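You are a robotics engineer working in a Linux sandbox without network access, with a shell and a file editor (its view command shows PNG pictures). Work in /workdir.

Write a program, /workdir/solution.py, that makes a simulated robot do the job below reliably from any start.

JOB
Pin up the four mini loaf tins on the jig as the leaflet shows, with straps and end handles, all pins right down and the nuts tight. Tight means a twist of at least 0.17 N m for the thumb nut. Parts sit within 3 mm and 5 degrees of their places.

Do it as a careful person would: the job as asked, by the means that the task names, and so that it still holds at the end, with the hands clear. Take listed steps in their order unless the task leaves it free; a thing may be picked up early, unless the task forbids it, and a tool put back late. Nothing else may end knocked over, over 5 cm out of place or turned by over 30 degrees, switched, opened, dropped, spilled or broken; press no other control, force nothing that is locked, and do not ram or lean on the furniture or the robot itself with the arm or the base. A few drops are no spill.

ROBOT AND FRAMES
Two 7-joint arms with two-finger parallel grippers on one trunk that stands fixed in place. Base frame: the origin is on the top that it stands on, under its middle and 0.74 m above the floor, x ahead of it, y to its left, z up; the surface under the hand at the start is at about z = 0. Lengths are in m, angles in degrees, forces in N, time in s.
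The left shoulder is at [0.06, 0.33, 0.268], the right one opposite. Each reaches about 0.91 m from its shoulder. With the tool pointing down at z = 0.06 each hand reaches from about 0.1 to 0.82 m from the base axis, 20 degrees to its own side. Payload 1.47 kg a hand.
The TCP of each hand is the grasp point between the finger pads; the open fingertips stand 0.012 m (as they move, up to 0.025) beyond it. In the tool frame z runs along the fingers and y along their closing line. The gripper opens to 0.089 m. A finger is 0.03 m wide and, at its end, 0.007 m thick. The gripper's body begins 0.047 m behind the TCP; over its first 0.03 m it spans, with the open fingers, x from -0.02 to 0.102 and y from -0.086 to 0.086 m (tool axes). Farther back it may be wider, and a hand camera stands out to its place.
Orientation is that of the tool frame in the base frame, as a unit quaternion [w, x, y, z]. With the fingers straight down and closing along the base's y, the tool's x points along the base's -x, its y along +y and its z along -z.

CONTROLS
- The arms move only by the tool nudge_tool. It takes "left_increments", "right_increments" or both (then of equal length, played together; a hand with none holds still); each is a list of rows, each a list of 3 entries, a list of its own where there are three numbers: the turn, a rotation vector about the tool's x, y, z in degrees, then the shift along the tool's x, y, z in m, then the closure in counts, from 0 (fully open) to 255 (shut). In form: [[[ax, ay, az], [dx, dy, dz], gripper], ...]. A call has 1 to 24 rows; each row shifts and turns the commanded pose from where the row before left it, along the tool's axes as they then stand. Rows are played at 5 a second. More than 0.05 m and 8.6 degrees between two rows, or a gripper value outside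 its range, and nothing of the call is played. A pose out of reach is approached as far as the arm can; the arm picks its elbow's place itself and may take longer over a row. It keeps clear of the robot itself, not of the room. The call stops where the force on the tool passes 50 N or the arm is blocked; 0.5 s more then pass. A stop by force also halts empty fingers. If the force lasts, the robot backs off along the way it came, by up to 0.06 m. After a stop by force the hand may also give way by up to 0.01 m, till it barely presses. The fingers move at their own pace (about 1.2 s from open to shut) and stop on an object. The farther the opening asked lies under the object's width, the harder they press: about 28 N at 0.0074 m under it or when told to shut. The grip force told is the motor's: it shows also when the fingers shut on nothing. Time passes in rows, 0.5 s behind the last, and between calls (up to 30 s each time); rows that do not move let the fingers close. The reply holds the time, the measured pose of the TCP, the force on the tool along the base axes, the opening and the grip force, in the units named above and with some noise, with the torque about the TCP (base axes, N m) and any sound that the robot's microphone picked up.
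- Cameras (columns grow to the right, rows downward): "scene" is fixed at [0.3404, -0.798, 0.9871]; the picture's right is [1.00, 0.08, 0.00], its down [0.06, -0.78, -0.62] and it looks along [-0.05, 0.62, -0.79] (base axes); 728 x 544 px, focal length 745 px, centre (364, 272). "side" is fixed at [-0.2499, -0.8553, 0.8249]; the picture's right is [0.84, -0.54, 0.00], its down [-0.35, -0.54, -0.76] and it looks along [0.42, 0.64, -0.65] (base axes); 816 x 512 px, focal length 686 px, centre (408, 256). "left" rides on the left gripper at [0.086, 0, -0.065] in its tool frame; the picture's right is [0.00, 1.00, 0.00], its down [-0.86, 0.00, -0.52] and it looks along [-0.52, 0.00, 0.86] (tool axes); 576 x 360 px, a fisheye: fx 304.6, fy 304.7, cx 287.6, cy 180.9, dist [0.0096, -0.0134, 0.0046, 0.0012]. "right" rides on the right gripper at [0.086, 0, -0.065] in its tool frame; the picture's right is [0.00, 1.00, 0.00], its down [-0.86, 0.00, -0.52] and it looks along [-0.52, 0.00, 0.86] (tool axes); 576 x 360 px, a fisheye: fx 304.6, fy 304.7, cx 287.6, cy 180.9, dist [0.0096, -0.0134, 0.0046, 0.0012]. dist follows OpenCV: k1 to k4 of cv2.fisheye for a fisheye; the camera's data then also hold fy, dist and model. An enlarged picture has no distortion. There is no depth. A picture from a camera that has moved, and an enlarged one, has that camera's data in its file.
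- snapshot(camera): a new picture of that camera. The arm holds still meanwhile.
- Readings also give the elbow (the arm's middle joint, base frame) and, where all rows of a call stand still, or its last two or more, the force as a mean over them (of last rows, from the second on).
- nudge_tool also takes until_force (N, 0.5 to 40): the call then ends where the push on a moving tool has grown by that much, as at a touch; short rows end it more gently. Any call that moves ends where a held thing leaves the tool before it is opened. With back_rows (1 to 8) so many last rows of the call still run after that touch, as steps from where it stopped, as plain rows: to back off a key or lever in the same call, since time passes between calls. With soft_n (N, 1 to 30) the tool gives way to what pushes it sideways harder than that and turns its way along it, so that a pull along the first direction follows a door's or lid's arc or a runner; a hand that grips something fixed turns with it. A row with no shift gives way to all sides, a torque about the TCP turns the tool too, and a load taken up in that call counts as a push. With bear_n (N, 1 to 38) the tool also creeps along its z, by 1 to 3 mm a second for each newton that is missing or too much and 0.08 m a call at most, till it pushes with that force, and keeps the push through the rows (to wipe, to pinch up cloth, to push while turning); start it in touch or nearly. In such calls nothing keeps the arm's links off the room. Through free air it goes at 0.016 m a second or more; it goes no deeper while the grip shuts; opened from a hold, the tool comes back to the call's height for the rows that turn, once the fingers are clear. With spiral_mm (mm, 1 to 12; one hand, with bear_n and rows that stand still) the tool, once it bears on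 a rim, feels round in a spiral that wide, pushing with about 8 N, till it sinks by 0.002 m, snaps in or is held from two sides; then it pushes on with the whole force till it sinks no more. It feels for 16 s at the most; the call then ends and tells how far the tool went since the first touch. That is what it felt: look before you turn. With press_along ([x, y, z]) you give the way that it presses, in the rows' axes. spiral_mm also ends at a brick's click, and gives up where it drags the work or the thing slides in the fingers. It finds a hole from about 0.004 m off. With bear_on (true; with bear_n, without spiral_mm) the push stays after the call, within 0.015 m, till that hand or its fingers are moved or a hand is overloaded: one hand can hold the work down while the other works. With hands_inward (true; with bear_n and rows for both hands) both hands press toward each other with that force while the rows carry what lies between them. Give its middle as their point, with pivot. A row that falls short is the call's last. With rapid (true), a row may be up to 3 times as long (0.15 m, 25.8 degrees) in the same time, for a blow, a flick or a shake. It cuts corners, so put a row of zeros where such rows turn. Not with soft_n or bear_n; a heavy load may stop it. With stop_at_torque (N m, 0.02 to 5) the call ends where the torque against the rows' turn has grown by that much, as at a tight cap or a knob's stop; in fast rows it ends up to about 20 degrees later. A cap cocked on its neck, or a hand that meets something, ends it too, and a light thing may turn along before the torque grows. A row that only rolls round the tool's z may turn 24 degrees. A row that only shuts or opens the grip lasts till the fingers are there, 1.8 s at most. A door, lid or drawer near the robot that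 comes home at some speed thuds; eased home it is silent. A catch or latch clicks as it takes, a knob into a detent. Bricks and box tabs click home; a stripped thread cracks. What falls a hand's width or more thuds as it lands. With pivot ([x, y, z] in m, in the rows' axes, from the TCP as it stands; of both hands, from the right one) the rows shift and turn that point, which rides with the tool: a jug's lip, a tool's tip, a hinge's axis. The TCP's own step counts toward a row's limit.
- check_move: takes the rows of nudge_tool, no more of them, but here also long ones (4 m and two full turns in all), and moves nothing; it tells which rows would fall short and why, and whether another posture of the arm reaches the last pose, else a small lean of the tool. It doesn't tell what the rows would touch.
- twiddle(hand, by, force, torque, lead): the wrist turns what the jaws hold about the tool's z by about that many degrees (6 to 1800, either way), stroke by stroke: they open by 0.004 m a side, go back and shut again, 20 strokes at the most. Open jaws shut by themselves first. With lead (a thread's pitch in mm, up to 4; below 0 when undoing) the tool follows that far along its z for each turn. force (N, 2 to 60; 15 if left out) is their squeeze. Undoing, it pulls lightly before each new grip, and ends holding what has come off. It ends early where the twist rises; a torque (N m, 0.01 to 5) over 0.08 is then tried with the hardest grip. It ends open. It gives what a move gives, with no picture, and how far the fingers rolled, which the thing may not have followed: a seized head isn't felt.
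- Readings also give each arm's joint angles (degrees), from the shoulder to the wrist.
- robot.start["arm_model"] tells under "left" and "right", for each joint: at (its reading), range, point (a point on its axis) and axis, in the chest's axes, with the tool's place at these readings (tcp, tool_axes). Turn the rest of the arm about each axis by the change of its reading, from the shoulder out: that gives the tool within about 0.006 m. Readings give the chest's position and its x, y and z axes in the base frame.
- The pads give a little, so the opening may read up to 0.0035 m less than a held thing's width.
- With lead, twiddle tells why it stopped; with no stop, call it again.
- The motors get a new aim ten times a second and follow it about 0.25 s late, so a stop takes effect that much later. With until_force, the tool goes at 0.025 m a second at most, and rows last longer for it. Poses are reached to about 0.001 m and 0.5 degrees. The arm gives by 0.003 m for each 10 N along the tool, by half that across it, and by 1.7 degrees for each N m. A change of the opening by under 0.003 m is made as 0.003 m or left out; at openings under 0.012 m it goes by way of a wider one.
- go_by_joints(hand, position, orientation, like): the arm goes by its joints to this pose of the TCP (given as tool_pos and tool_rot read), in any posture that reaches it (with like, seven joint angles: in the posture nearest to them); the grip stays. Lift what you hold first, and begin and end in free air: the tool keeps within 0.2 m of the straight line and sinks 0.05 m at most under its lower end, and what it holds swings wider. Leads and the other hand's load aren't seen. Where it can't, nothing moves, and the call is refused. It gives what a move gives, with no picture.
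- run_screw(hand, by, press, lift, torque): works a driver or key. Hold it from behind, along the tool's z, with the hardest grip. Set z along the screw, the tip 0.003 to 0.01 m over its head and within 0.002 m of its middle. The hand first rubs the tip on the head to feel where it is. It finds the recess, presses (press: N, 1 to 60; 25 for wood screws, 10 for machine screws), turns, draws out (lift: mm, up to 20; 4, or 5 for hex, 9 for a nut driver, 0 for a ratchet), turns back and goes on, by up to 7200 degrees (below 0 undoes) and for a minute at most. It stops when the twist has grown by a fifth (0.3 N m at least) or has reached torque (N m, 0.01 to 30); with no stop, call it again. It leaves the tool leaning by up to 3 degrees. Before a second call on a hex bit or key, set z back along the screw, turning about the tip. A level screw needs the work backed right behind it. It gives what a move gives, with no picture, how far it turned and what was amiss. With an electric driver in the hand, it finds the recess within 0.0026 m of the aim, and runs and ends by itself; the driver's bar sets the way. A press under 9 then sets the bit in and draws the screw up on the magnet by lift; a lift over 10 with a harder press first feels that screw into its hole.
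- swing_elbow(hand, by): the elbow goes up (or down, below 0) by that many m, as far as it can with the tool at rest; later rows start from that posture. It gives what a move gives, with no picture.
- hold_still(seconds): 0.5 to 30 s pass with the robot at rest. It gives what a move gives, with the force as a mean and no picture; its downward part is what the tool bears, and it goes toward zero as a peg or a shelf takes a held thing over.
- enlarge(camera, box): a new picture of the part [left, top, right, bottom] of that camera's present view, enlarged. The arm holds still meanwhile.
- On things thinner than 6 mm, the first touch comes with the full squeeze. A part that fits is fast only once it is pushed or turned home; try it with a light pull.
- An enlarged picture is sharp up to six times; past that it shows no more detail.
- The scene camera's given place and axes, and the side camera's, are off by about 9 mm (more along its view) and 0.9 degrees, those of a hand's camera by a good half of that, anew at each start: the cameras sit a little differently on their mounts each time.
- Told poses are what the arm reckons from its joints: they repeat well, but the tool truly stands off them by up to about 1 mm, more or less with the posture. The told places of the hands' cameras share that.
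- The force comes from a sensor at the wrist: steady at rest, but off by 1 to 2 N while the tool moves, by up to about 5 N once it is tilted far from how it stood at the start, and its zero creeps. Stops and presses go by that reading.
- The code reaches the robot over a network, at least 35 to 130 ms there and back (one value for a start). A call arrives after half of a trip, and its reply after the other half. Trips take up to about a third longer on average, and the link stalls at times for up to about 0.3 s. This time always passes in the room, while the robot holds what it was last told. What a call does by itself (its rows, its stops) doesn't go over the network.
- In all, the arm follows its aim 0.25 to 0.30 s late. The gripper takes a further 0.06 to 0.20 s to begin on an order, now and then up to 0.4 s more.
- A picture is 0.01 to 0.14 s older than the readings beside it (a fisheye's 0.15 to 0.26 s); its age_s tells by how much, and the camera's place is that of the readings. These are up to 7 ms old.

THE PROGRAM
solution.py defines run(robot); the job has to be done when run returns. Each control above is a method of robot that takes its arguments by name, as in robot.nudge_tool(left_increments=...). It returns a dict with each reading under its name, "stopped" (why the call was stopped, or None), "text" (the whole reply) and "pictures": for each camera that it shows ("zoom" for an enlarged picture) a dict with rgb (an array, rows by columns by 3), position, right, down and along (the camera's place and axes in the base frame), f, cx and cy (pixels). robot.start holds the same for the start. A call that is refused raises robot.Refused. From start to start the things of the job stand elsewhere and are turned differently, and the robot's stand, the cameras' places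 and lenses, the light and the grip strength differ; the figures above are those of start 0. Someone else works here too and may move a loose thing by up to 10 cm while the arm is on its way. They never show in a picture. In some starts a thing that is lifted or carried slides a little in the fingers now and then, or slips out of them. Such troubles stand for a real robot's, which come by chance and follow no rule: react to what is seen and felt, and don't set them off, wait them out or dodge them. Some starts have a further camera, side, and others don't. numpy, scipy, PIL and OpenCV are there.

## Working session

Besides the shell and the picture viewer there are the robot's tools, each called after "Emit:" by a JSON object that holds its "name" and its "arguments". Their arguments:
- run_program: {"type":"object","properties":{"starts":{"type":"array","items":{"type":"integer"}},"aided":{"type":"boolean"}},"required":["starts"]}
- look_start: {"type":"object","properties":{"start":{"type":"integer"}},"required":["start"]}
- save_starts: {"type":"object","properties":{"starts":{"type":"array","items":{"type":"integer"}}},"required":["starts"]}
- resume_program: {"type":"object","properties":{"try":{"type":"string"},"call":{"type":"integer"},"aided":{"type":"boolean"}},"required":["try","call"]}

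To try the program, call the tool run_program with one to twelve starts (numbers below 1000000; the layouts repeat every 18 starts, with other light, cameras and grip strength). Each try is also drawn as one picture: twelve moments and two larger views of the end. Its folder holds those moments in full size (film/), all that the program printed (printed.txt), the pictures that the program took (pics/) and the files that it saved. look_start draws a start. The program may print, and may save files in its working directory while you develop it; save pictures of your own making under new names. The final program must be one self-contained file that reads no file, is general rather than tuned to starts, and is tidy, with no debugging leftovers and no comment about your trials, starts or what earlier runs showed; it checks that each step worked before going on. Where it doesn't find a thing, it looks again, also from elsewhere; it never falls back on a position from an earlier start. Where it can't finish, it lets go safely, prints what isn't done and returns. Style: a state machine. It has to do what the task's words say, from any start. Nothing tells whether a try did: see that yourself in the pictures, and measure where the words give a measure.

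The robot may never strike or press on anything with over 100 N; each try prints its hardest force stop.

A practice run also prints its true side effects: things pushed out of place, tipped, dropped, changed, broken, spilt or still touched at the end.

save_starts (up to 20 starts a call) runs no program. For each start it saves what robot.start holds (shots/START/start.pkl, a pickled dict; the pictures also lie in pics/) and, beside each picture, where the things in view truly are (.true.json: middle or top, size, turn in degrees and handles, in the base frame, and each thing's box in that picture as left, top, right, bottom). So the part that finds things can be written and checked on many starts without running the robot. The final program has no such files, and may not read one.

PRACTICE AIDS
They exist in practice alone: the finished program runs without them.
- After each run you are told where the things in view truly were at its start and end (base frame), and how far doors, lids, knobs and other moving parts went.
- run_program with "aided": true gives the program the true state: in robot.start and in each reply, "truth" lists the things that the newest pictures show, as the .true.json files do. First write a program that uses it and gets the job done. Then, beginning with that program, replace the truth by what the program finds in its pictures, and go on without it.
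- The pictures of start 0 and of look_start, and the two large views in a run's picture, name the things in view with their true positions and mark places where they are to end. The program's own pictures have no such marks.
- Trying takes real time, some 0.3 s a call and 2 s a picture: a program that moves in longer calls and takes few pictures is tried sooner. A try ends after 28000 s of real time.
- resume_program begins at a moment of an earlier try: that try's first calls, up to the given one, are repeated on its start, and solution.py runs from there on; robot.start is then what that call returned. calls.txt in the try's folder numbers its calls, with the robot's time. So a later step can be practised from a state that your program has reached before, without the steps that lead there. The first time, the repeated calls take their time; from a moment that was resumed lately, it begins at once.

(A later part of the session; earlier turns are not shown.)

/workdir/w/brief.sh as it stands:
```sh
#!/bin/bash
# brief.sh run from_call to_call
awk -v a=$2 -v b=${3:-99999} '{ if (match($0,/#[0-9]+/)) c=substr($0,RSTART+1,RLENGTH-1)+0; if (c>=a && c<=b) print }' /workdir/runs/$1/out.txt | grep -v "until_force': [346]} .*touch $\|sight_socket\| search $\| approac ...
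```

```bash
cd /workdir; W=200 w/brief.sh 024_start137 262 290;  W=200 w/brief.sh 024_start137 350 425; echo; W=200 w/brief.sh 024_start108 270 285; W=200 w/brief.sh 024_start108 340 450 | grep -v "in_grip\| check \|touch_top"
```

```text
 397.8 #262 grasp left part (-0.019 -0.301 z25 l0 y-225) facing -45 lean -0 cost 1.41 -> seat -45 -0 
 402.3 #265 carry w 0.0136 f 28.0
      route [(-0.117, -0.3, 0.053), (-0.117, -0.24, 0.053), (-0.117, 0.039, 0.053), (-0.117, 0.039, 0.07), (-0.032, 0.039, 0.07), (-0.032, 0.039, 0.07)]
      #267 nudge_tool {} [0.2668, 0.0898, 0.1211] F [0.8, 0.4, -0.4] w 0.0 row 22 (left): the held thing left the tool 
 407.2 #267 recover !!!!!!!!  row 22 (left hand): the held thing left the tool
 410.6 #271 check [0.267, 0.0896, 0.1605]
      #276 touch_top -6.0
 418.4 #276 recover !!!!!!!! the pin was not felt in its place
      #284 spot (-0.075 0.036 z-2 l20 y-74)
      #284 to_seat 117 errands [('r', 1.4), ('r', 1.4), ('r', 1.4)]
      #288 look 0.89 d [-0.9 -0.2 -0. ] (-0.062 -0.301 z25 l0 y0) 
 430.3 #289 grasp left part (-0.062 -0.301 z25 l0 y90) facing 270 lean -0 cost 1.42 -> seat -45 -0 
      #361 to_lay_by 0 errands []
 521.7 #361 drag 
      #361 drags 480 errands [('r', 0.2), ('l', 0.2), ('r', 0.2)]
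      #365 look 0.00 d [0. 0. 0.] (-0.075 0.036 z-2 l20 y-74) 
 530.7 #365 recover !!!!!!!! the pin was no longer where it had been seen
      #373 spot (-0.082 0.045 z-0 l90 y-176)
      #373 to_seat 0 errands []
      (16 no way)
      #388 to_lay_by 2 errands [('l', 3.3), ('r', 6.7)]
      (1 no way)
      #393 look 0.85 d [ 0.1  0.  -0. ] (-0.081 0.045 z-0 l90 y-175) 
 553.1 #394 grasp left part (-0.081 0.045 z-0 l90 y-175) facing 185 lean 0 cost 3.28 -> LAYBY [0.11 0.39 0.01] 90 -0 
 558.6 #397 carry w 0.0132 f 28.2
      (1 no way)
      route [(-0.095, 0.044, 0.095), (0.11, 0.39, 0.095), (0.11, 0.39, 0.028)]
 568.2 #400 lay_by 
 572.8 #402 recover !!!!!!!! the pin had to be gripped afresh
      #409 spot (0.110 0.377 z-0 l90 y90)
      #409 to_seat 4 errands [('l', 3.5), ('r', 3.8), ('l', 4.7)]
      (2 no way)
      #413 look 0.89 d [-0.2 -0.1 -0. ] (0.110 0.377 z-0 l90 y91) 
 587.4 #414 grasp left part (0.110 0.377 z-0 l90 y91) facing 91 lean 55 cost 3.46 -> seat 45 -35 
 593.0 #417 carry w 0.0132 f 28.8
      (2 no way)
      route [(0.11, 0.39, 0.095), (0.032, 0.117, 0.095), (0.032, 0.117, 0.07)]
      #420 in_grip 0.78 d [-0.7  0.1  0.1] [ 0.  -0.7  0. ] 
 604.9 #424 check [0.346, 0.181, 0.0914]

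 399.8 #270 carry w 0.0137 f 23.7
      (1 no way)
      route [(0.117, -0.3, 0.053), (0.117, -0.24, 0.025), (0.117, 0.039, 0.025), (0.117, 0.039, 0.07), (-0.032, 0.039, 0.07), (-0.032, 0.039, 0.07)]
      #273 nudge_tool {} [0.4169, -0.112, 0.0751] F [-0.4, 0.1, -0.1] w 0.0 row 16 (left): the held thing left the tool 
 403.8 #273 recover !!!!!!!!  row 16 (left hand): the held thing left the tool
      #284 spot (0.116 -0.122 z-0 l90 y-88) (0.024 -0.300 z25 l0 y0)
      #284 to_seat 89 errands [('r', 1.4), ('r', 1.4), ('r', 1.4)]
 512.8 #349 next_step ======== 13 pin [0.032 0.117]
      #349 to_seat 2 errands [('l', 5.7), ('r', 6.3)]
      (1 no way)
      #354 look 0.82 d [ 0.3  0.2 -0. ] (0.116 -0.122 z-0 l90 y-86) 
 520.3 #355 grasp left part (0.116 -0.122 z-0 l90 y-86) facing -86 lean 45 cost 5.66 -> seat 45 -45 
      #356 nudge_tool {'until_force': 5} [0.4146, -0.1523, 0.043] F [0.4, -0.4, -0.2] w 0.0245 row 4 (left): touch 
 521.7 #356 recover !!!!!!!! the fingers met something on the way to the pin
      #364 spot (0.115 -0.122 z-0 l90 y-86)
      #364 to_seat 2 errands [('r', 6.3)]
      (4 no way)
      #374 to_lay_by 10 errands [('l', 0.9), ('l', 1.6), ('l', 2.1)]
      (2 no way)
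      #381 look 0.75 d [-0.2 -0.4 -0. ] (0.115 -0.122 z-0 l90 y-87) 
 549.0 #382 grasp left part (0.115 -0.122 z-0 l90 y-87) facing 93 lean -0 cost 2.09 -> LAYBY [0.11 0.39 0.01] -90 0 
 554.3 #385 carry w 0.0131 f 24.3
      route [(0.111, 0.39, 0.053), (0.111, 0.39, 0.028)]
 561.0 #388 lay_by 
 565.6 #390 recover !!!!!!!! the pin had to be gripped afresh
      (6 no way)
      #400 spot (0.110 0.376 z-0 l90 y91)
      #400 to_seat 4 errands [('r', 3.8), ('l', 4.0), ('l', 4.5)]
      (3 no way)
      #406 look 0.88 d [-0.4  0.  -0. ] (0.111 0.377 z-0 l90 y91) 
 601.5 #407 grasp left part (0.111 0.377 z-0 l90 y91) facing 91 lean 55 cost 4.03 -> seat 45 -35 
 606.8 #410 carry w 0.0131 f 24.2
      (2 no way)
      route [(0.111, 0.39, 0.095), (0.032, 0.117, 0.095), (0.032, 0.117, 0.07)]
 626.7 #422 next_step ======== 14 end handle [ 0.    -0.176]
      #427 spot (0.194 -0.308 z-0 l0 y-179) (0.120 -0.242 z-0 l0 y-203)
      #427 to_seat 20 errands [('r', 0.6), ('r', 1.0), ('r', 1.2)]
      #431 look 0.95 d [-1.1 -0.5 -0. ]  
 638.8 #432 grasp right part (0.119 -0.242 z-0 l0 y-203) facing -23 lean 0 cost 0.57 -> seat 0 0 
      #435 nudge_tool {} [0.4124, -0.3082, 0.0711] F [-0.4, -0.7, -0.1] w 0.0 row 4 (right): the held thing left the tool 
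 643.8 #435 recover !!!!!!!!  row 4 (right hand): the held thing left the tool
      #445 spot (0.194 -0.308 z-0 l0 y-180) (0.120 -0.236 z-0 l0 y-202)
      #445 to_seat 20 errands [('r', 0.6), ('r', 1.0), ('r', 1.2)]
      #449 look 0.96 d [-1.   0.2 -0. ] (0.119 -0.236 z-0 l0 y-202) 
 658.4 #450 grasp right part (0.119 -0.236 z-0 l0 y-202) facing -22 lean 0 cost 0.55 -> seat 0 0 
```

```bash
cd /workdir && wc -l src/*.py && cat w/build.sh && cat src/55_bench.py
```

```text
   84 src/10_geometry.py
  196 src/20_view.py
   53 src/25_arm.py
  225 src/30_hand.py
   83 src/40_jig.py
  237 src/45_parts.py
  237 src/50_seeing.py
  229 src/55_bench.py
  161 src/57_plans.py
  474 src/60_job.py
 1979 total
#!/bin/bash
cd /workdir
cat src/*.py > solution.py
if [ "$1" != final ]; then
  echo "STATES='find_jig calibrate next_step search approach examine grasp drag carry lay_by align insert tighten check recover give_up retreat'.split()" >> solution.py
  cat w/devtail.py >> solution.py
  [ -n "$2" ] && echo "$2" >> solution.py
fi
python3 -c "import solution" && wc -l solution.py


# ---------------------------------------------------------------------------
# Keeping clear of the room
# ---------------------------------------------------------------------------

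SIDE_WALL = 0.546   # from the jig's middle, along it
FEET = np.array([(0.06, 0.33, 0.06), (0, 0, 0.035), (0.06, -0.33, 0.06)])   # x, y, radius in the base frame
PEGS = (-0.105, -0.062, -0.019, 0.024)
# Low things round the jig as (least x, most x, least y, most y, top): its foot,
# the pins' block, the nuts' tray with its pegs, and the straps' rack.
FIXTURES = np.array([(-0.069, 0.069, -0.2, 0.2, 0.012), (-0.122, 0.041, -0.317, -0.238, 0.025),
                     (-0.122, 0.041, -0.372, -0.317, 0.004),
                     *((x - 0.003, x + 0.003, -0.359, -0.353, 0.012) for x in PEGS),
                     (0.102, 0.182, -0.108, -0.092, 0.0142), (0.102, 0.182, 0.092, 0.108, 0.0142),
                     (0.137, 0.147, -0.1, 0.1, 0.008)])
# The room that is left for the nuts on their pegs as long as they have not been looked at.
NUT_ROOM = np.array([(x - 0.012, x + 0.012, -0.368, -0.344, 0.031) for x in PEGS])
WORK = (-0.055, 0.055, -0.195, 0.195)
# What a part may come to lie on, and the height of its top.
SUPPORTS = np.array([(-1, 1, -1, 1, 0.0), *FIXTURES[:3], (0.102, 0.182, -0.19, 0.19, 0.0155),
                     (*WORK, 0.016), (*WORK, 0.06)])


def beside(boxes, x, y):
    """Level distances from points to boxes; below zero inside them."""
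    boxes = np.atleast_2d(boxes)[:, :, None]
    return np.max([boxes[:, 0] - x, x - boxes[:, 1], boxes[:, 2] - y, y - boxes[:, 3]], 0)


def off(boxes, x, y, z):
    """Distances from points to boxes that stand on the bench; below zero inside them."""
    apart = np.array([beside(boxes, x, y), z - np.atleast_2d(boxes)[:, 4:]])
    return np.hypot(*np.maximum(apart, 0)) + np.minimum(apart.max(0), 0)


def surroundings(x, y, z):
    """Distances from points to the leaflet behind the straps, the bowls beside it and the two walls."""
    return [np.max([0.865 * (0.191 + 0.58 * z - x), abs(y) - 0.215, z - 0.265], 0),
            np.max([0.26 - x, z - 0.06], 0), 0.385 - x, SIDE_WALL - y]


def from_feet(points):
    """Level distances from points in the base frame to the columns of the robot."""
    return (np.linalg.norm(np.atleast_2d(points)[:, None, :2] - FEET[:, :2], axis=-1) - FEET[:, 2]).min(1)


def as_balls(points, radius=0.0):
    return np.c_[points, np.full(len(points), radius)]


def hand_balls(tool, opening):
    """Balls (x, y, z, radius) round the camera, the gripper's body and the wrist."""
    side = 0.027 + opening / 2
    balls = np.array([(0.086, 0, -0.065, 0.024), (0.05, 0, -0.1, 0.025), (-0.04, 0, -0.125, 0.036),
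                      *((x, y, -0.066, 0.016) for x in (-0.009, 0.009) for y in (-side, side)),
                      (0, 0, -0.11, 0.05), (0, 0, -0.2, 0.055), (0, 0, -0.3, 0.07)])
    return np.c_[apply(tool, balls[:, :3]), balls[:, 3]]


def finger_balls(tool, opening):
    points = [(x, side * (opening / 2 + 0.0035), fingertip_reach(opening) - back)
              for x in (-0.011, 0, 0.011) for side in (-1, 1) for back in (0.004, 0.016, 0.028)]
    return as_balls(apply(tool, points), 0.004)


class Bench:
    """What is known of the work place: the jig's pose, its filled seats and the loose parts."""

    levels = np.unique(SUPPORTS[:, 4])

    def __init__(self):
        self.jig = None
        self.filled = []
        self.loose = {kind: [] for kind, _ in STEPS}

    def local(self, points):
        return apply(inverse(self.jig), points).T

    def on_jig(self, point):
        return beside(WORK, *self.local(point)[:2]).item() < 0

    def in_range(self, point):
        """Whether a point lies before the leaflet and the bowls, and not on the robot."""
        x, y, _ = self.local(point)
        return (-0.34 < x < (0.2 if abs(y) < 0.21 else 0.3) and -0.6 < y < SIDE_WALL
                and from_feet(point).item() > 0.002)

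    def seated(self, kind):
        return [self.jig @ seat for other, seat in self.filled if other is kind]

    def level_of(self, height):
        return self.levels[abs(self.levels - height).argmin()]

    def bears(self, points, level):
        """Whether there is something of this height under any of the points."""
        x, y, _ = self.local(points)
        free = (beside(FIXTURES[FIXTURES[:, 4] > level + 0.002], x, y) > -0.002).all(0)
        return (free & (beside(SUPPORTS[SUPPORTS[:, 4] == level], x, y) < 0.003)).any()

    def holds_up(self, kind, place, within):
        """Whether a part can rest in a pose: on something and, if need be, against something."""
        footing, hull = kind.footing(place), apply(place, kind.hull)
        if isinstance(kind, Flat):      # it may lie on its like
            return footing > -within
        if not any(self.bears(hull, level) for level in self.levels if abs(level - footing) < within):
            return False
        fixture, work = (off(boxes[boxes[:, 4] > footing + 0.006], *self.local(hull)).min(initial=1)
                         for boxes in (FIXTURES, SUPPORTS[-1:]))
        return fixture > -within and (min(fixture, work) < within or not kind.needs_prop(place))

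    def clearance(self, balls):
        """Least distance between balls and the jig, the bench and what stands round it."""
        x, y, z = self.local(balls[:, :3])
        return (np.min([off((*WORK, 0.08), x, y, z)[0], z, *surroundings(x, y, z)], 0) - balls[:, 3]).min()

    def elbow_room(self, balls, part, level):
        """Least distance between balls and all that stands higher than a level:
        the robot's feet too, and the loose parts but for one."""
        x, y, z = self.local(balls[:, :3])
        boxes = FIXTURES if self.loose[NUT] else np.vstack([FIXTURES, NUT_ROOM])
        boxes = boxes[boxes[:, 4] > level + 0.002]
        if not self.on_jig(part[:3, 3]):
            boxes = np.vstack([boxes, (*WORK, 0.08)])
        distances = [*off(boxes, x, y, z), *surroundings(x, y, z), np.maximum(from_feet(balls), z - 0.16)]
        distances += [kind.distance(apply(inverse(place), balls[:, :3]))
                      for kind, places in self.loose.items() for place in places if place is not part]
        return (np.min(distances, 0) - balls[:, 3]).min()

    def note(self, kind, places):
        """Takes in new sightings of loose parts, in place of older ones."""
        for place in places:
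            self.forget(kind, place)
            self.loose[kind].append(place)

    def forget(self, kind, place):
        self.loose[kind] = [other for other in self.loose[kind] if not kind.overlap(other, place)]

    def route(self, hand, start, goal, opening):
        """Stops from one pose to another, as low as the things on the bench allow."""
        for height in (0.16, 0.21, 0.28):
            ends = [at_height(end, max(end[2, 3], height)) for end in (start, goal)]
            way = hand.path(ends[1:], 0.04, 15, ends[0])
            if self.clearance(np.vstack([hand_balls(tool, opening) for tool in way])) > 0.008:
                break
        return [*ends, goal]

    def lane(self, kind, side, y, goal):
        """Points (x, y, height) along one side of the jig and in to a goal that is
        given from the jig, as low as they can be; the way begins at `y`."""
        goal_x, goal_y, _ = goal[:3, 3]
        x = side * max(0.095 + abs(apply(goal, kind.hull)[:, 0] - goal_x).max(), 0.117)
        entry = np.sign(y) * np.clip(abs(y), 0.21 + np.hypot(*kind.half), 0.3) if abs(y) > 0.2 else y
        strays = [other.highest(place) + 0.008 for other, places in self.loose.items() for place in places
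                  if beside((x, x, entry, goal_y) if entry < goal_y else (x, x, goal_y, entry),
                            *self.local(place[:3, 3])[:2]).item() < kind.half[0] + other.half[1] + 0.01]
        skim = max([0.025 if side > 0 else 0.02] + strays)
        cruise = self.cruise(kind)
        last = kind.lowest(goal) + kind.depth + 0.008 if self.on_jig(apply(self.jig, goal[:3, 3])) else cruise
        for other, seat in self.filled:
            if isinstance(other, Round) and abs(seat[1, 3] - goal_y) < 0.01 and (seat[0, 3] - goal_x) * side > 0.01:
                last = max(last, other.highest(seat) + 0.008)
        along = [(x, goal_y, cruise)]
        if abs(goal_y - entry) > 0.08:
            along = [(x, entry + 0.06 * np.sign(goal_y - entry), skim), (x, goal_y, skim)]
        return [(x, entry, cruise), *along, (x, goal_y, last), (goal_x, goal_y, last)]

    def cruise(self, kind):
        return max([kind.cruise] + [kind.highest(place) + 0.008 for place in self.loose[kind]])

    def carrying_routes(self, hand, kind, start, goal, held):
        """Ways to bring a held part over a goal, the safest first: low, and beside
        the jig rather than over it, so that a part which slips comes to no harm."""
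        end = inverse(self.jig) @ goal
        x, y, _ = self.local((start @ held)[:3, 3])
        goal_x, goal_y, _ = end[:3, 3]
        high = max(0.095, kind.lowest(end) + kind.depth + 0.019)
        plans = [(0, [(goal_x, goal_y, self.cruise(kind))]),
                 *((1 - side * (goal_x + 0.2 * x), self.lane(kind, side, y, end)) for side in (-1, 1)),
                 *((2 + height, [(x, y, height), (goal_x, goal_y, height)]) for height in (high, 0.14))]
        routes = []
        for cost, plan in plans:
            stops = [self.jig @ shifted(end, px - goal_x, py - goal_y, pz - kind.lowest(end)) @ inverse(held)
                     for px, py, pz in plan]
            if plan[0][2] >= high:
                stops[0] = shifted(start, z=plan[0][2] - kind.lowest(start @ held))
            loads = [apply(tool @ held, kind.hull) for tool in [start] + hand.path(stops, 0.02, 10, start)]
            feet = [from_feet(load).min() for load in loads]
            outside = loads[1:1 + len(hand.path(stops[:max(len(stops) - 1, 1)], 0.02, 10, start))]
            if (min(feet) > min(0.015, feet[0] - 0.002)
                    and (plan[0][2] >= high or self.clearance(as_balls(np.vstack(outside))) > 0.007)):
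                routes.append((cost + 8 * np.maximum(0.1 - np.array(feet), 0).mean(),
                               stops + [shifted(goal, z=kind.depth + 0.008) @ inverse(held)]))
        return [stops for _, stops in sorted(routes, key=lambda entry: entry[0])]

    def passable(self, hand, stops, opening):
        """Whether hand and arm get through the stops without touching the room."""
        tools = hand.path(stops, 0.06, 15)
        postures = hand.arm.follow(hand.read("joint angles"), tools)
        for track, margin in (([hand_balls(tool, opening) for tool in tools], 0.003),
                              ([hand.arm.balls(angles) for angles in postures], 0.012)):
            room = [self.clearance(balls) for balls in track]
            if min(room) < min(margin, room[0] - 0.002):
                return False
        return hand.reaches(stops)


def strain(hand, tool):
    """A cost that grows as a pose nears the limits of the arm or the robot's own feet."""
    wrist = tool @ pose(WRIST)
    radius = hand.radius(wrist)
    balls = np.vstack([hand_balls(tool, 0.03)[:8], as_balls(apply(tool, [(0, 0, FINGERTIP)]), 0.015)])
    near = (from_feet(balls) - balls[:, 3]).min()
    inward = -tool[:2, 2] @ (wrist[:2, 3] - hand.shoulder) / radius
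    return (25 * max(0.25 - radius, 0) + 300 * max(0.185 - radius, 0) + 25 * max(radius - 0.66, 0)
            + 20 * max(0.06 - near, 0) + 100 * max(0.025 - near, 0)
            + 6 * max(inward - 0.35, 0) + (hand.twist(tool) / 180) ** 4)


def viewpoints(hand, target, distance):
    """Tool poses whose camera looks at a target, as (cost, pose), the handiest first."""
    found = []
    for turn in range(-135, 136, 45):
        for tilt in (0, 15):
            axes = fingers_down((0, 0, 0), hand.heading(flat(*target)) + turn, tilt)
            tool = pose(target - apply(axes @ CAMERA_MOUNT, (0, -0.1 * distance, distance))) @ axes
            cramped = 10 * max(0.33 - hand.radius(tool @ pose(WRIST)), 0)
            found.append((strain(hand, tool) + cramped + abs(turn) / 400 - tilt / 100, tool))
    return sorted(found, key=lambda entry: entry[0])
```

```bash
cd /workdir && cat src/60_job.py
```

```text
# ---------------------------------------------------------------------------
# The job, as a state machine: each state is a method that returns the next.
# ---------------------------------------------------------------------------

# Calibration views: turn from the arm's heading, tilt, height, place along the jig.
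CALIBRATION_VIEWS = [(130, 0, 0.14, 0), (45, 0, 0.13, 0.08), (-45, 0, 0.14, -0.08),
                     (-130, 0, 0.13, 0), (-90, 25, 0.16, 0.06), (-30, 0, 0.19, -0.05)]
# Where a part that misses its hole is tried next: along and across the fingers.
PROBES = [(0.0025, 0), (-0.0025, 0), (0, 0.002), (0, -0.002), (0.005, 0), (-0.005, 0)]
# Places on the bench, from the jig, that a search looks at.
LOOKOUTS = [(0.03, 0.32), (-0.16, 0.2), (-0.15, 0.42), (0.14, 0.42), (0.14, 0), (-0.14, -0.03),
            (-0.04, -0.3), (0.15, -0.3), (-0.18, -0.24), (0.03, -0.46)]
MOST_SETBACKS = 24      # for one part
MOST_RETRIES = 2        # with one grip, or with a part that has been set in


class Job:
    def __init__(self, robot):
        self.robot = robot
        # A step may fail, be refused, or meet a picture that cannot be worked out.
        self.troubles = (Setback, robot.Refused, ArithmeticError, LookupError, ValueError, cv2.error)
        self.hands = [Hand(robot, side) for side in ("left", "right")]
        self.hand = None
        self.bench = Bench()
        self.spills = {kind: [] for kind, _ in STEPS}   # where parts went astray
        self.setbacks, self.lookouts, self.retries = [], [], 0
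        self.kind = self.planner = self.errand = None
        self.goal = None        # where the part in hand goes
        self.held = None        # its pose in the tool's frame
        self.to_seat = False    # whether the goal is its seat
        self.set_in = False     # whether it has been let go there
        self.tight = False

    def run(self):
        state = self.find_jig
        while state:
            try:
                state = state()
            except self.troubles as trouble:
                self.setbacks.append(str(trouble))
                state = self.recover if len(self.setbacks) < MOST_SETBACKS else self.give_up

    # -- getting about -------------------------------------------------------

    def park(self, hand):
        """Takes a hand up and out of the other's way."""
        if hand.side == "left":
            goal = fingers_down((*(hand.shoulder + (0.32, -0.03)), 0.6), 0)
        else:
            goal = fingers_down((*(hand.shoulder + (0.25, -0.24)), 0.42), -45)
        hand.raise_elbow()
        hand.move(at_height(hand.aim, max(hand.aim[2, 3], 0.16)), goal)

    def use(self, hand):
        if hand is not self.hand:
            self.hand = self.hands[1 - self.hands.index(hand)]
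            self.park(self.hand)
            self.hand = hand
        if hand.jig is not None:
            self.bench.jig = hand.jig
        hand.raise_elbow()

    def able_hands(self):
        return [hand for hand in self.hands if hand.jig is not None]

    def travel(self, goal):
        """Goes to a pose over the top of things, if there is a way."""
        hand, opening = self.hand, self.hand.read("width")
        stops = self.bench.route(hand, hand.aim, goal, opening)
        if not self.bench.passable(hand, stops, opening):
            return False
        hand.move(*stops, settle=2)
        return True

    def look_at(self, target, distance, skip=0):
        """A wide picture of a place on the bench, or None if no hand gets there."""
        choices = {hand: viewpoints(hand, target, distance) for hand in self.able_hands()}
        for hand in sorted(choices, key=lambda h: choices[h][0][0] + 0.5 * (h is not self.hand)):
            self.use(hand)
            for _, tool in choices[hand][skip:skip + 8]:
                if self.bench.clearance(hand_balls(tool, OPEN)) > 0.02 and self.travel(tool):
                    hand.open_to(OPEN)
                    return hand.snapshot()
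        return None

    def closer(self, place, reach):
        """An enlarged picture of a part and its surroundings."""
        points = apply(place, self.kind.hull)
        return self.hand.look(np.vstack([points + (x, y, 0) for x in (-reach, reach) for y in (-reach, reach)]))

    def back_off(self):
        """Draws a hand that is low away from whatever it is at."""
        hand = self.hand
        hand.adopt()
        if hand.aim[2, 3] < 0.15:
            outward = (hand.aim[:2, 3] - hand.shoulder) / hand.radius(hand.aim)
            ways = [-0.04 * hand.aim[:3, 2], (0, 0, 0.04), (*0.02 * outward, 0.04)]
            way = next((way for way in ways if hand.reaches([shifted(hand.aim, *way)])), ways[1])
            hand.move(shifted(hand.aim, *way), step=0.015)

    # -- states: getting ready -----------------------------------------------

    def find_jig(self):
        self.use(self.hands[0])
        hand = self.hand
        start = min(self.robot.start["left_tool_pos"][1], 0.45)
        views = [(start, 0), (start - 0.15, -30), (start, 40), (start - 0.3, 0)]
        for y, facing in np.roll(views, -len(self.setbacks), 0):
            hand.move(fingers_down((0.4, y, 0.36), facing, 12), settle=1)
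            jig, match = spot_jig(hand.snapshot())
            if match > 0.5:
                self.bench.jig = jig
                return self.calibrate
        raise Setback("the jig was not found")

    def calibrate(self):
        """Each hand that works at the jig learns its camera's mount from the formers' holes."""
        for hand in self.hands:
            if hand.jig is None and hand.radius(self.bench.jig) < 0.55:
                self.use(hand)
                self.calibrate_hand(hand)
        if not self.able_hands():
            raise Setback("the jig is out of reach")
        return self.next_step

    def calibrate_hand(self, hand):
        jig, shots, misfit = self.bench.jig, [], None
        way_round = 1 if hand.twist_now() > 0 else -1
        for turn, tilt, height, y in CALIBRATION_VIEWS:
            axes = fingers_down((0, 0, 0), hand.heading(jig) + way_round * turn, tilt)
            if self.travel(pose(apply(jig, (0, y, FORMER_TOP)) - apply(axes, (0, 0, height - FORMER_TOP))) @ axes):
                view = hand.look(apply(jig, FORMER_HOLES), 30)
                sightings = sight_former_holes(view, jig, (0.03, 0.016, 0.008)[min(len(shots), 2)])
                if len(sightings) >= 3:
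                    shots.append((view, sightings))
                    hand.mount, jig, misfit = solve_mount(shots, jig)
        if len(shots) < 4 or misfit > 0.001:
            hand.mount = CAMERA_MOUNT
            raise Setback(f"the {hand.side} camera did not make out the formers' holes")
        hand.jig = self.bench.jig = jig

    # -- states: fetching a part ---------------------------------------------

    def next_step(self):
        if len(self.bench.filled) == len(STEPS):
            return self.retreat
        self.kind, seat = STEPS[len(self.bench.filled)]
        self.planner = Planner(self.bench, self.able_hands(), self.kind, seat)
        self.setbacks, self.set_in = [], False
        self.begin_search()
        return self.approach if self.bench.loose[self.kind] else self.search

    def begin_search(self):
        spills = self.spills[self.kind][::-1]
        middle = spills[0] if spills else self.kind.supply
        others = sorted(LOOKOUTS, key=lambda place: np.linalg.norm(np.subtract(place, middle)))
        self.lookouts = [(place, skip) for skip in (0, 4) for place in spills[:3] + others]

    def lose(self, place):
        """Notes that a part has gone astray near a pose."""
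        self.bench.forget(self.kind, place)
        self.spills[self.kind].append(self.bench.local(place[:3, 3])[:2])
        self.held, self.set_in = None, False
        self.begin_search()

    def search(self):
        """Looks from one place after another until a part is seen."""
        kind = self.kind
        if not self.lookouts:
            self.setbacks.append(f"no {kind.name} was found that can be taken")
            return self.give_up
        place, skip = self.lookouts.pop(0)
        if skip and not self.spills[kind]:
            self.spills[kind].append(kind.supply)
        view = self.look_at(apply(self.bench.jig, (*place, 0.02)), 0.34 if isinstance(kind, Flat) else 0.23, skip)
        if view is None:
            return self.search
        self.bench.note(kind, spot(view, kind, self.bench, self.closer if self.spills[kind] else None))
        return self.approach if self.bench.loose[kind] else self.search

    def lifted(self, errand):
        """The tool's pose with an errand's part raised to where it is carried."""
        return shifted(errand.pick, z=max(self.kind.cruise - self.kind.lowest(errand.part), 0.015))

    def try_out(self, errands, opening):
        """Takes a hand to the start of one errand after another, the handiest first."""
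        planner = self.planner
        waiting = {errand: planner.repeats(errand.hand, errand.pick) for errand in best_of(errands)}
        most = len(planner.misses) + 40
        self.hand.raise_elbow()
        while waiting and len(planner.misses) < most:
            errand = min(waiting, key=lambda other: other.cost + 0.7 * (other.hand is not self.hand))
            hand = errand.hand
            if waiting.pop(errand) == planner.repeats(hand, errand.pick):
                if hand is not self.hand:
                    self.use(hand)
                planner.misses.append((hand, errand.pick))
                if way_in := planner.way_in(errand, opening):
                    self.errand = errand
                    hand.closure = hand.counts(opening)
                    hand.move(*way_in, settle=2)
                    yield errand

    def approach(self):
        """Points the fingers at a part that can be taken to the seat, or else to a lay-by."""
        kind, bench = self.kind, self.bench
        for self.to_seat, plan in ((True, self.planner.to_seat), (False, self.planner.to_lay_by)):
            for errand in self.try_out(plan(), kind.opening):
                hand, lift = errand.hand, self.lifted(errand)
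                for self.goal in errand.goals:
                    if any(bench.passable(hand, [errand.pick, lift, *route, self.goal @ errand.grip], kind.opening)
                           for route in bench.carrying_routes(hand, kind, lift, self.goal, inverse(errand.grip))):
                        return self.examine
        return self.drag

    def look_again(self):
        """Measures the errand's part anew; returns whether it was much as expected."""
        kind, bench, errand = self.kind, self.bench, self.errand
        view, astray = self.closer(errand.part, 0.01), bool(self.spills[kind])
        starts = [errand.part]
        if astray:
            starts += resting_poses(view, kind, kind.centre(errand.part), yaw_of(errand.part), bench, True)
        found, score = pin_down(view, kind, starts, 0.01, bench if astray else None)
        if score < 0.58:
            self.lose(errand.part)
            raise Setback(f"the {kind.name} was no longer where it had been seen")
        bench.forget(kind, errand.part)
        bench.note(kind, [found])
        spin = bearing(errand.part[:3, 1] @ found[:3, :3]) - 90
        if isinstance(kind, Flat) or abs(found[2, 2]) < 0.95:
            spin = 180 * round(spin / 180) * (kind.period < 360)
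        found = found @ flat(0, 0, 0, spin)
        change = inverse(errand.part) @ found
        if np.linalg.norm(turn_of(change)) > 12:
            raise Setback(f"the {kind.name} lay otherwise than it had seemed")
        errand.part = found
        return np.linalg.norm(change[:3, 3]) < 0.005 and np.linalg.norm(turn_of(change)) < 4

    def examine(self):
        """A last look at the part, which may have been moved."""
        for _ in range(3):
            if self.look_again():
                break
            self.hand.move(self.errand.pick @ pose((0, 0, -self.kind.hover)), settle=2)
        self.hand.move(self.errand.pick @ pose((0, 0, -0.6 * self.kind.hover)))
        return self.grasp

    def grasp(self):
        kind, hand, errand = self.kind, self.hand, self.errand
        if hand.feel(errand.pick, 5, 0.003 if self.spills[kind] else 0.005) > 0.0045:
            self.lose(errand.part)
            raise Setback(f"the fingers met something on the way to the {kind.name}")
        hand.shut()
        if not hand.holds(kind.width):
            self.lose(errand.part)
            raise Setback(f"the fingers did not close on the {kind.name}")
        self.planner.misses.pop()
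        self.bench.forget(kind, errand.part)
        held = inverse(hand.measured()) @ errand.part
        self.held, self.retries = shifted(held, y=-apply(held, kind.pinched)[1]), 0
        hand.move(self.lifted(errand), step=0.012)
        return self.carry

    def drag(self):
        """Slides a part that the fingers cannot get round to where they can."""
        kind, bench = self.kind, self.bench
        for errand in self.try_out(list(self.planner.drags()), 0.004):
            hand, way = errand.hand, (errand.goals[0] - errand.part)[:3, 3]
            overshoot = 1 + 0.005 / np.linalg.norm(way)     # the part lags behind the fingers
            if bench.passable(hand, [errand.pick, shifted(errand.pick, *way * overshoot)], 0.004):
                self.look_again()
                hand.move(shifted(errand.pick, z=0.015))
                hand.feel(shifted(errand.pick, z=-0.006), 3, 0.002)
                bench.forget(kind, errand.part)
                self.lose(shifted(errand.part, *way))
                hand.bear(5, 5, hand.path([shifted(hand.aim, *way * overshoot)], 0.006, 8))
                hand.move(shifted(hand.aim, z=0.03), step=0.01)
                raise Setback(f"the {kind.name} lay where it could not be gripped")
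        bench.loose[kind] = []
        return self.search

    # -- states: setting it in -----------------------------------------------

    def tool_for(self, goal, above=0.0):
        return shifted(goal, z=above) @ inverse(self.held)

    def carry(self):
        kind, hand = self.kind, self.hand
        if hand.is_empty():
            raise Setback(f"the {kind.name} slipped")
        for route in self.bench.carrying_routes(hand, kind, hand.aim, self.goal, self.held):
            if self.bench.passable(hand, route, kind.width):
                hand.move(*route, step=0.03, settle=2)
                return self.align if self.to_seat else self.lay_by
        raise Setback(f"there was no way to carry the {kind.name}")

    def set_down(self):
        """Lowers the held part until it touches, and lets go."""
        hand, place = self.hand, self.hand.aim @ self.held
        hand.feel(shifted(hand.aim, z=-self.kind.lowest(place) - 0.01), 3, 0.0025)
        self.lose(place)
        hand.open_to(max(self.kind.opening, hand.read("width") + 0.008))

    def lay_by(self):
        self.set_down()
        raise Setback(f"the {self.kind.name} had to be gripped afresh")

    def align(self):
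        """Measures the part in the fingers and brings it exactly over its seat."""
        kind, hand = self.kind, self.hand
        for _ in range(3):
            if not hand.holds(kind.width):
                raise Setback(f"the {kind.name} slipped")
            expected = hand.measured() @ self.held
            view = hand.look(np.vstack([apply(expected, kind.hull), self.goal[:3, 3]]), 25)
            found, score = in_grip(view, kind, expected)
            if score < 0.45:
                raise Setback(f"the {kind.name} was not made out between the fingers")
            self.held = inverse(view.tool) @ found
            if isinstance(kind, Round):
                self.goal = sight_socket(view, kind, self.goal)
            over = self.tool_for(self.goal, kind.depth + 0.008)
            small = np.linalg.norm((over - hand.aim)[:3, 3]) < 0.004
            hand.move(over, step=0.01, settle=0 if small else 2)
            if small:
                break
        return self.insert

    def insert(self):
        """Lowers the part onto its seat.  One that is held in a corner of the pads would
        swivel if it were rubbed round, so it is lifted and tried a little aside."""
        kind, hand = self.kind, self.hand
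        home = self.tool_for(self.goal)
        cornered = isinstance(kind, Round) and not self.errand.part[2, 2] > 0.95
        fingertips = finger_balls(home, kind.width)[:, 2].min() - 0.004
        slack = 0.004 + cornered * max(self.goal[2, 3] - fingertips, 0)

        def stuck():
            return hand.measured()[2, 3] - home[2, 3] > slack

        for along, across in [(0, 0)] + PROBES * cornered:
            aim = shifted(home, *apply(flat(0, 0, 0, yaw_of(home)), (along, across, 0)))
            hand.move(*(at_height(end, home[2, 3] + kind.depth + 0.004) for end in (hand.aim, aim)), step=0.01)
            hand.feel(shifted(aim, z=-0.002), 4, 0.0025)
            if stuck():
                hand.bear(6 if cornered else 8, 10)
            if not stuck():
                break
        if stuck() and not cornered:
            hand.bear(12 if kind is PIN else 8, 2, spiral_mm=3.5)
        if stuck() or not hand.holds(kind.width):
            raise Setback(f"the {kind.name} did not go onto its seat")
        hand.open_to(kind.width + 0.013)
        self.held, self.set_in, self.tight, self.retries = None, True, False, 0
        return self.tighten if kind is NUT else self.check

    def come_over(self, hand):
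        """Brings a hand over a pin or a nut that has been set in, unless it is there."""
        if hand is not self.hand or gap(hand.aim, self.goal) > 0.08:
            self.use(hand)
            self.goal, hand.closure = hand.jig @ self.planner.seat, hand.counts(self.kind.opening)
            if not any(self.travel(fingers_down(self.goal[:3, 3] + (0, 0, 0.075), hand.heading(self.goal) + turn))
                       for turn in (0, -45, 45, -90, 90)):
                raise Setback(f"there was no way to the {self.kind.name}")

    def tighten(self):
        """Runs the nut down with the fingers upright over the stud."""
        hand = self.planner.turner()
        self.hand.open_to(NUT.opening)
        self.come_over(hand)
        height = self.goal[2, 3] + 0.044
        for _ in range(7):
            hand.move(fingers_down((*self.goal[:2, 3], height), yaw_of(hand.aim)), step=0.01)
            self.tight = hand.twiddle(NUT_TORQUE)
            if self.tight:
                return self.check
            height = max(hand.aim[2, 3], self.goal[2, 3] + 0.045 - NUT_TRAVEL)
        raise Setback("the thumb nut did not get tight")

    def check(self):
        """Looks whether a flat part sits in its place; feels whether a pin or a nut is down."""
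        kind, hand = self.kind, self.hand
        hand.move(shifted(hand.aim, z=kind.hover), step=0.02, settle=2)
        if isinstance(kind, Flat):
            found, score = pin_down(self.closer(self.goal, 0.005), kind, [self.goal], 0.005)
            if score < 0.35 or gap(found, self.goal) > 0.003:
                raise Setback(f"the {kind.name} was not seen in its place")
        else:
            self.come_over(hand)
            proud = self.touch_top(shifted(self.goal, z=kind.top - NUT_TRAVEL * (kind is NUT)))
            if proud < -0.004:
                self.lose(self.goal)
                raise Setback(f"the {kind.name} was not felt in its place")
            if kind is NUT and not self.tight:
                return self.tighten
            if proud > 0.0022:
                self.tight = False
                self.setbacks.append(f"the {kind.name} was not right down")
                if self.retries < MOST_RETRIES:
                    return self.recover
                if kind is NUT or len(self.setbacks) >= MOST_SETBACKS:
                    return self.give_up
                self.bench.loose[kind], self.set_in = [shifted(self.goal, z=proud)], False
                return self.approach
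        self.bench.filled.append(STEPS[len(self.bench.filled)])
        return self.next_step

    def touch_top(self, top):
        """Presses on a seated part with shut fingers; returns how far it stands proud."""
        hand = self.hand
        hand.closure = hand.counts(0.004)
        tool = fingers_down(top[:3, 3] + (0, 0, fingertip_reach(0.004)), yaw_of(hand.aim))
        hand.move(shifted(tool, z=0.025), settle=3)
        hand.move(shifted(tool, z=0.011), step=0.01)
        hand.feel(shifted(tool, z=-0.006), 6 + 6 * self.retries, 0.002)
        proud = hand.measured()[2, 3] - tool[2, 3]
        hand.move(shifted(tool, z=0.02), step=0.01)
        return proud

    # -- states: trouble and the end -----------------------------------------

    def recover(self):
        """Finds out where the part is now, and goes on from there."""
        kind, hand = self.kind, self.hand
        if kind is None:
            self.back_off()
            return self.find_jig
        if self.held is not None:
            hand.shut()
            place = hand.measured() @ self.held
            if not hand.is_empty():
                self.retries += 1
                if self.retries > 2 * MOST_RETRIES:
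                    return self.lay_by
                if self.to_seat and (self.retries > MOST_RETRIES or not hand.holds(kind.width)):
                    self.goal, self.to_seat = self.errand.part, False
                    self.planner.misses.append((hand, self.errand.pick))
                hand.move(shifted(hand.aim, z=0.015), step=0.01)
                return self.carry
            self.lose(place)
            self.set_in, self.tight, self.retries = self.to_seat and gap(place, self.goal) < 0.008, False, 0
        if hand.read("width") < kind.opening - 0.003:
            hand.open_to(kind.opening)
        self.back_off()
        self.retries += 1
        if self.set_in and self.retries > MOST_RETRIES:
            self.lose(self.goal)
        return self.check if self.set_in else self.search

    def give_up(self):
        left = Counter(kind.name for kind, _ in STEPS[len(self.bench.filled):])
        print(f"Stopped because {self.setbacks[-1]}. Not done:",
              ", ".join(f"{count} x {name}" for name, count in left.items()))
        return self.retreat

    def let_go(self):
        if self.held is not None and not self.hand.is_empty():
            self.set_down()

    def retreat(self):
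        """Lets go of whatever is held and takes the hand clear."""
        hand = self.hand
        for action in (self.let_go, self.back_off, partial(self.park, hand), partial(hand.open_to, OPEN)):
            try:
                action()
            except self.troubles as trouble:
                print(f"While getting clear, {trouble}.")
        return None


def run(robot):
    Job(robot).run()
```

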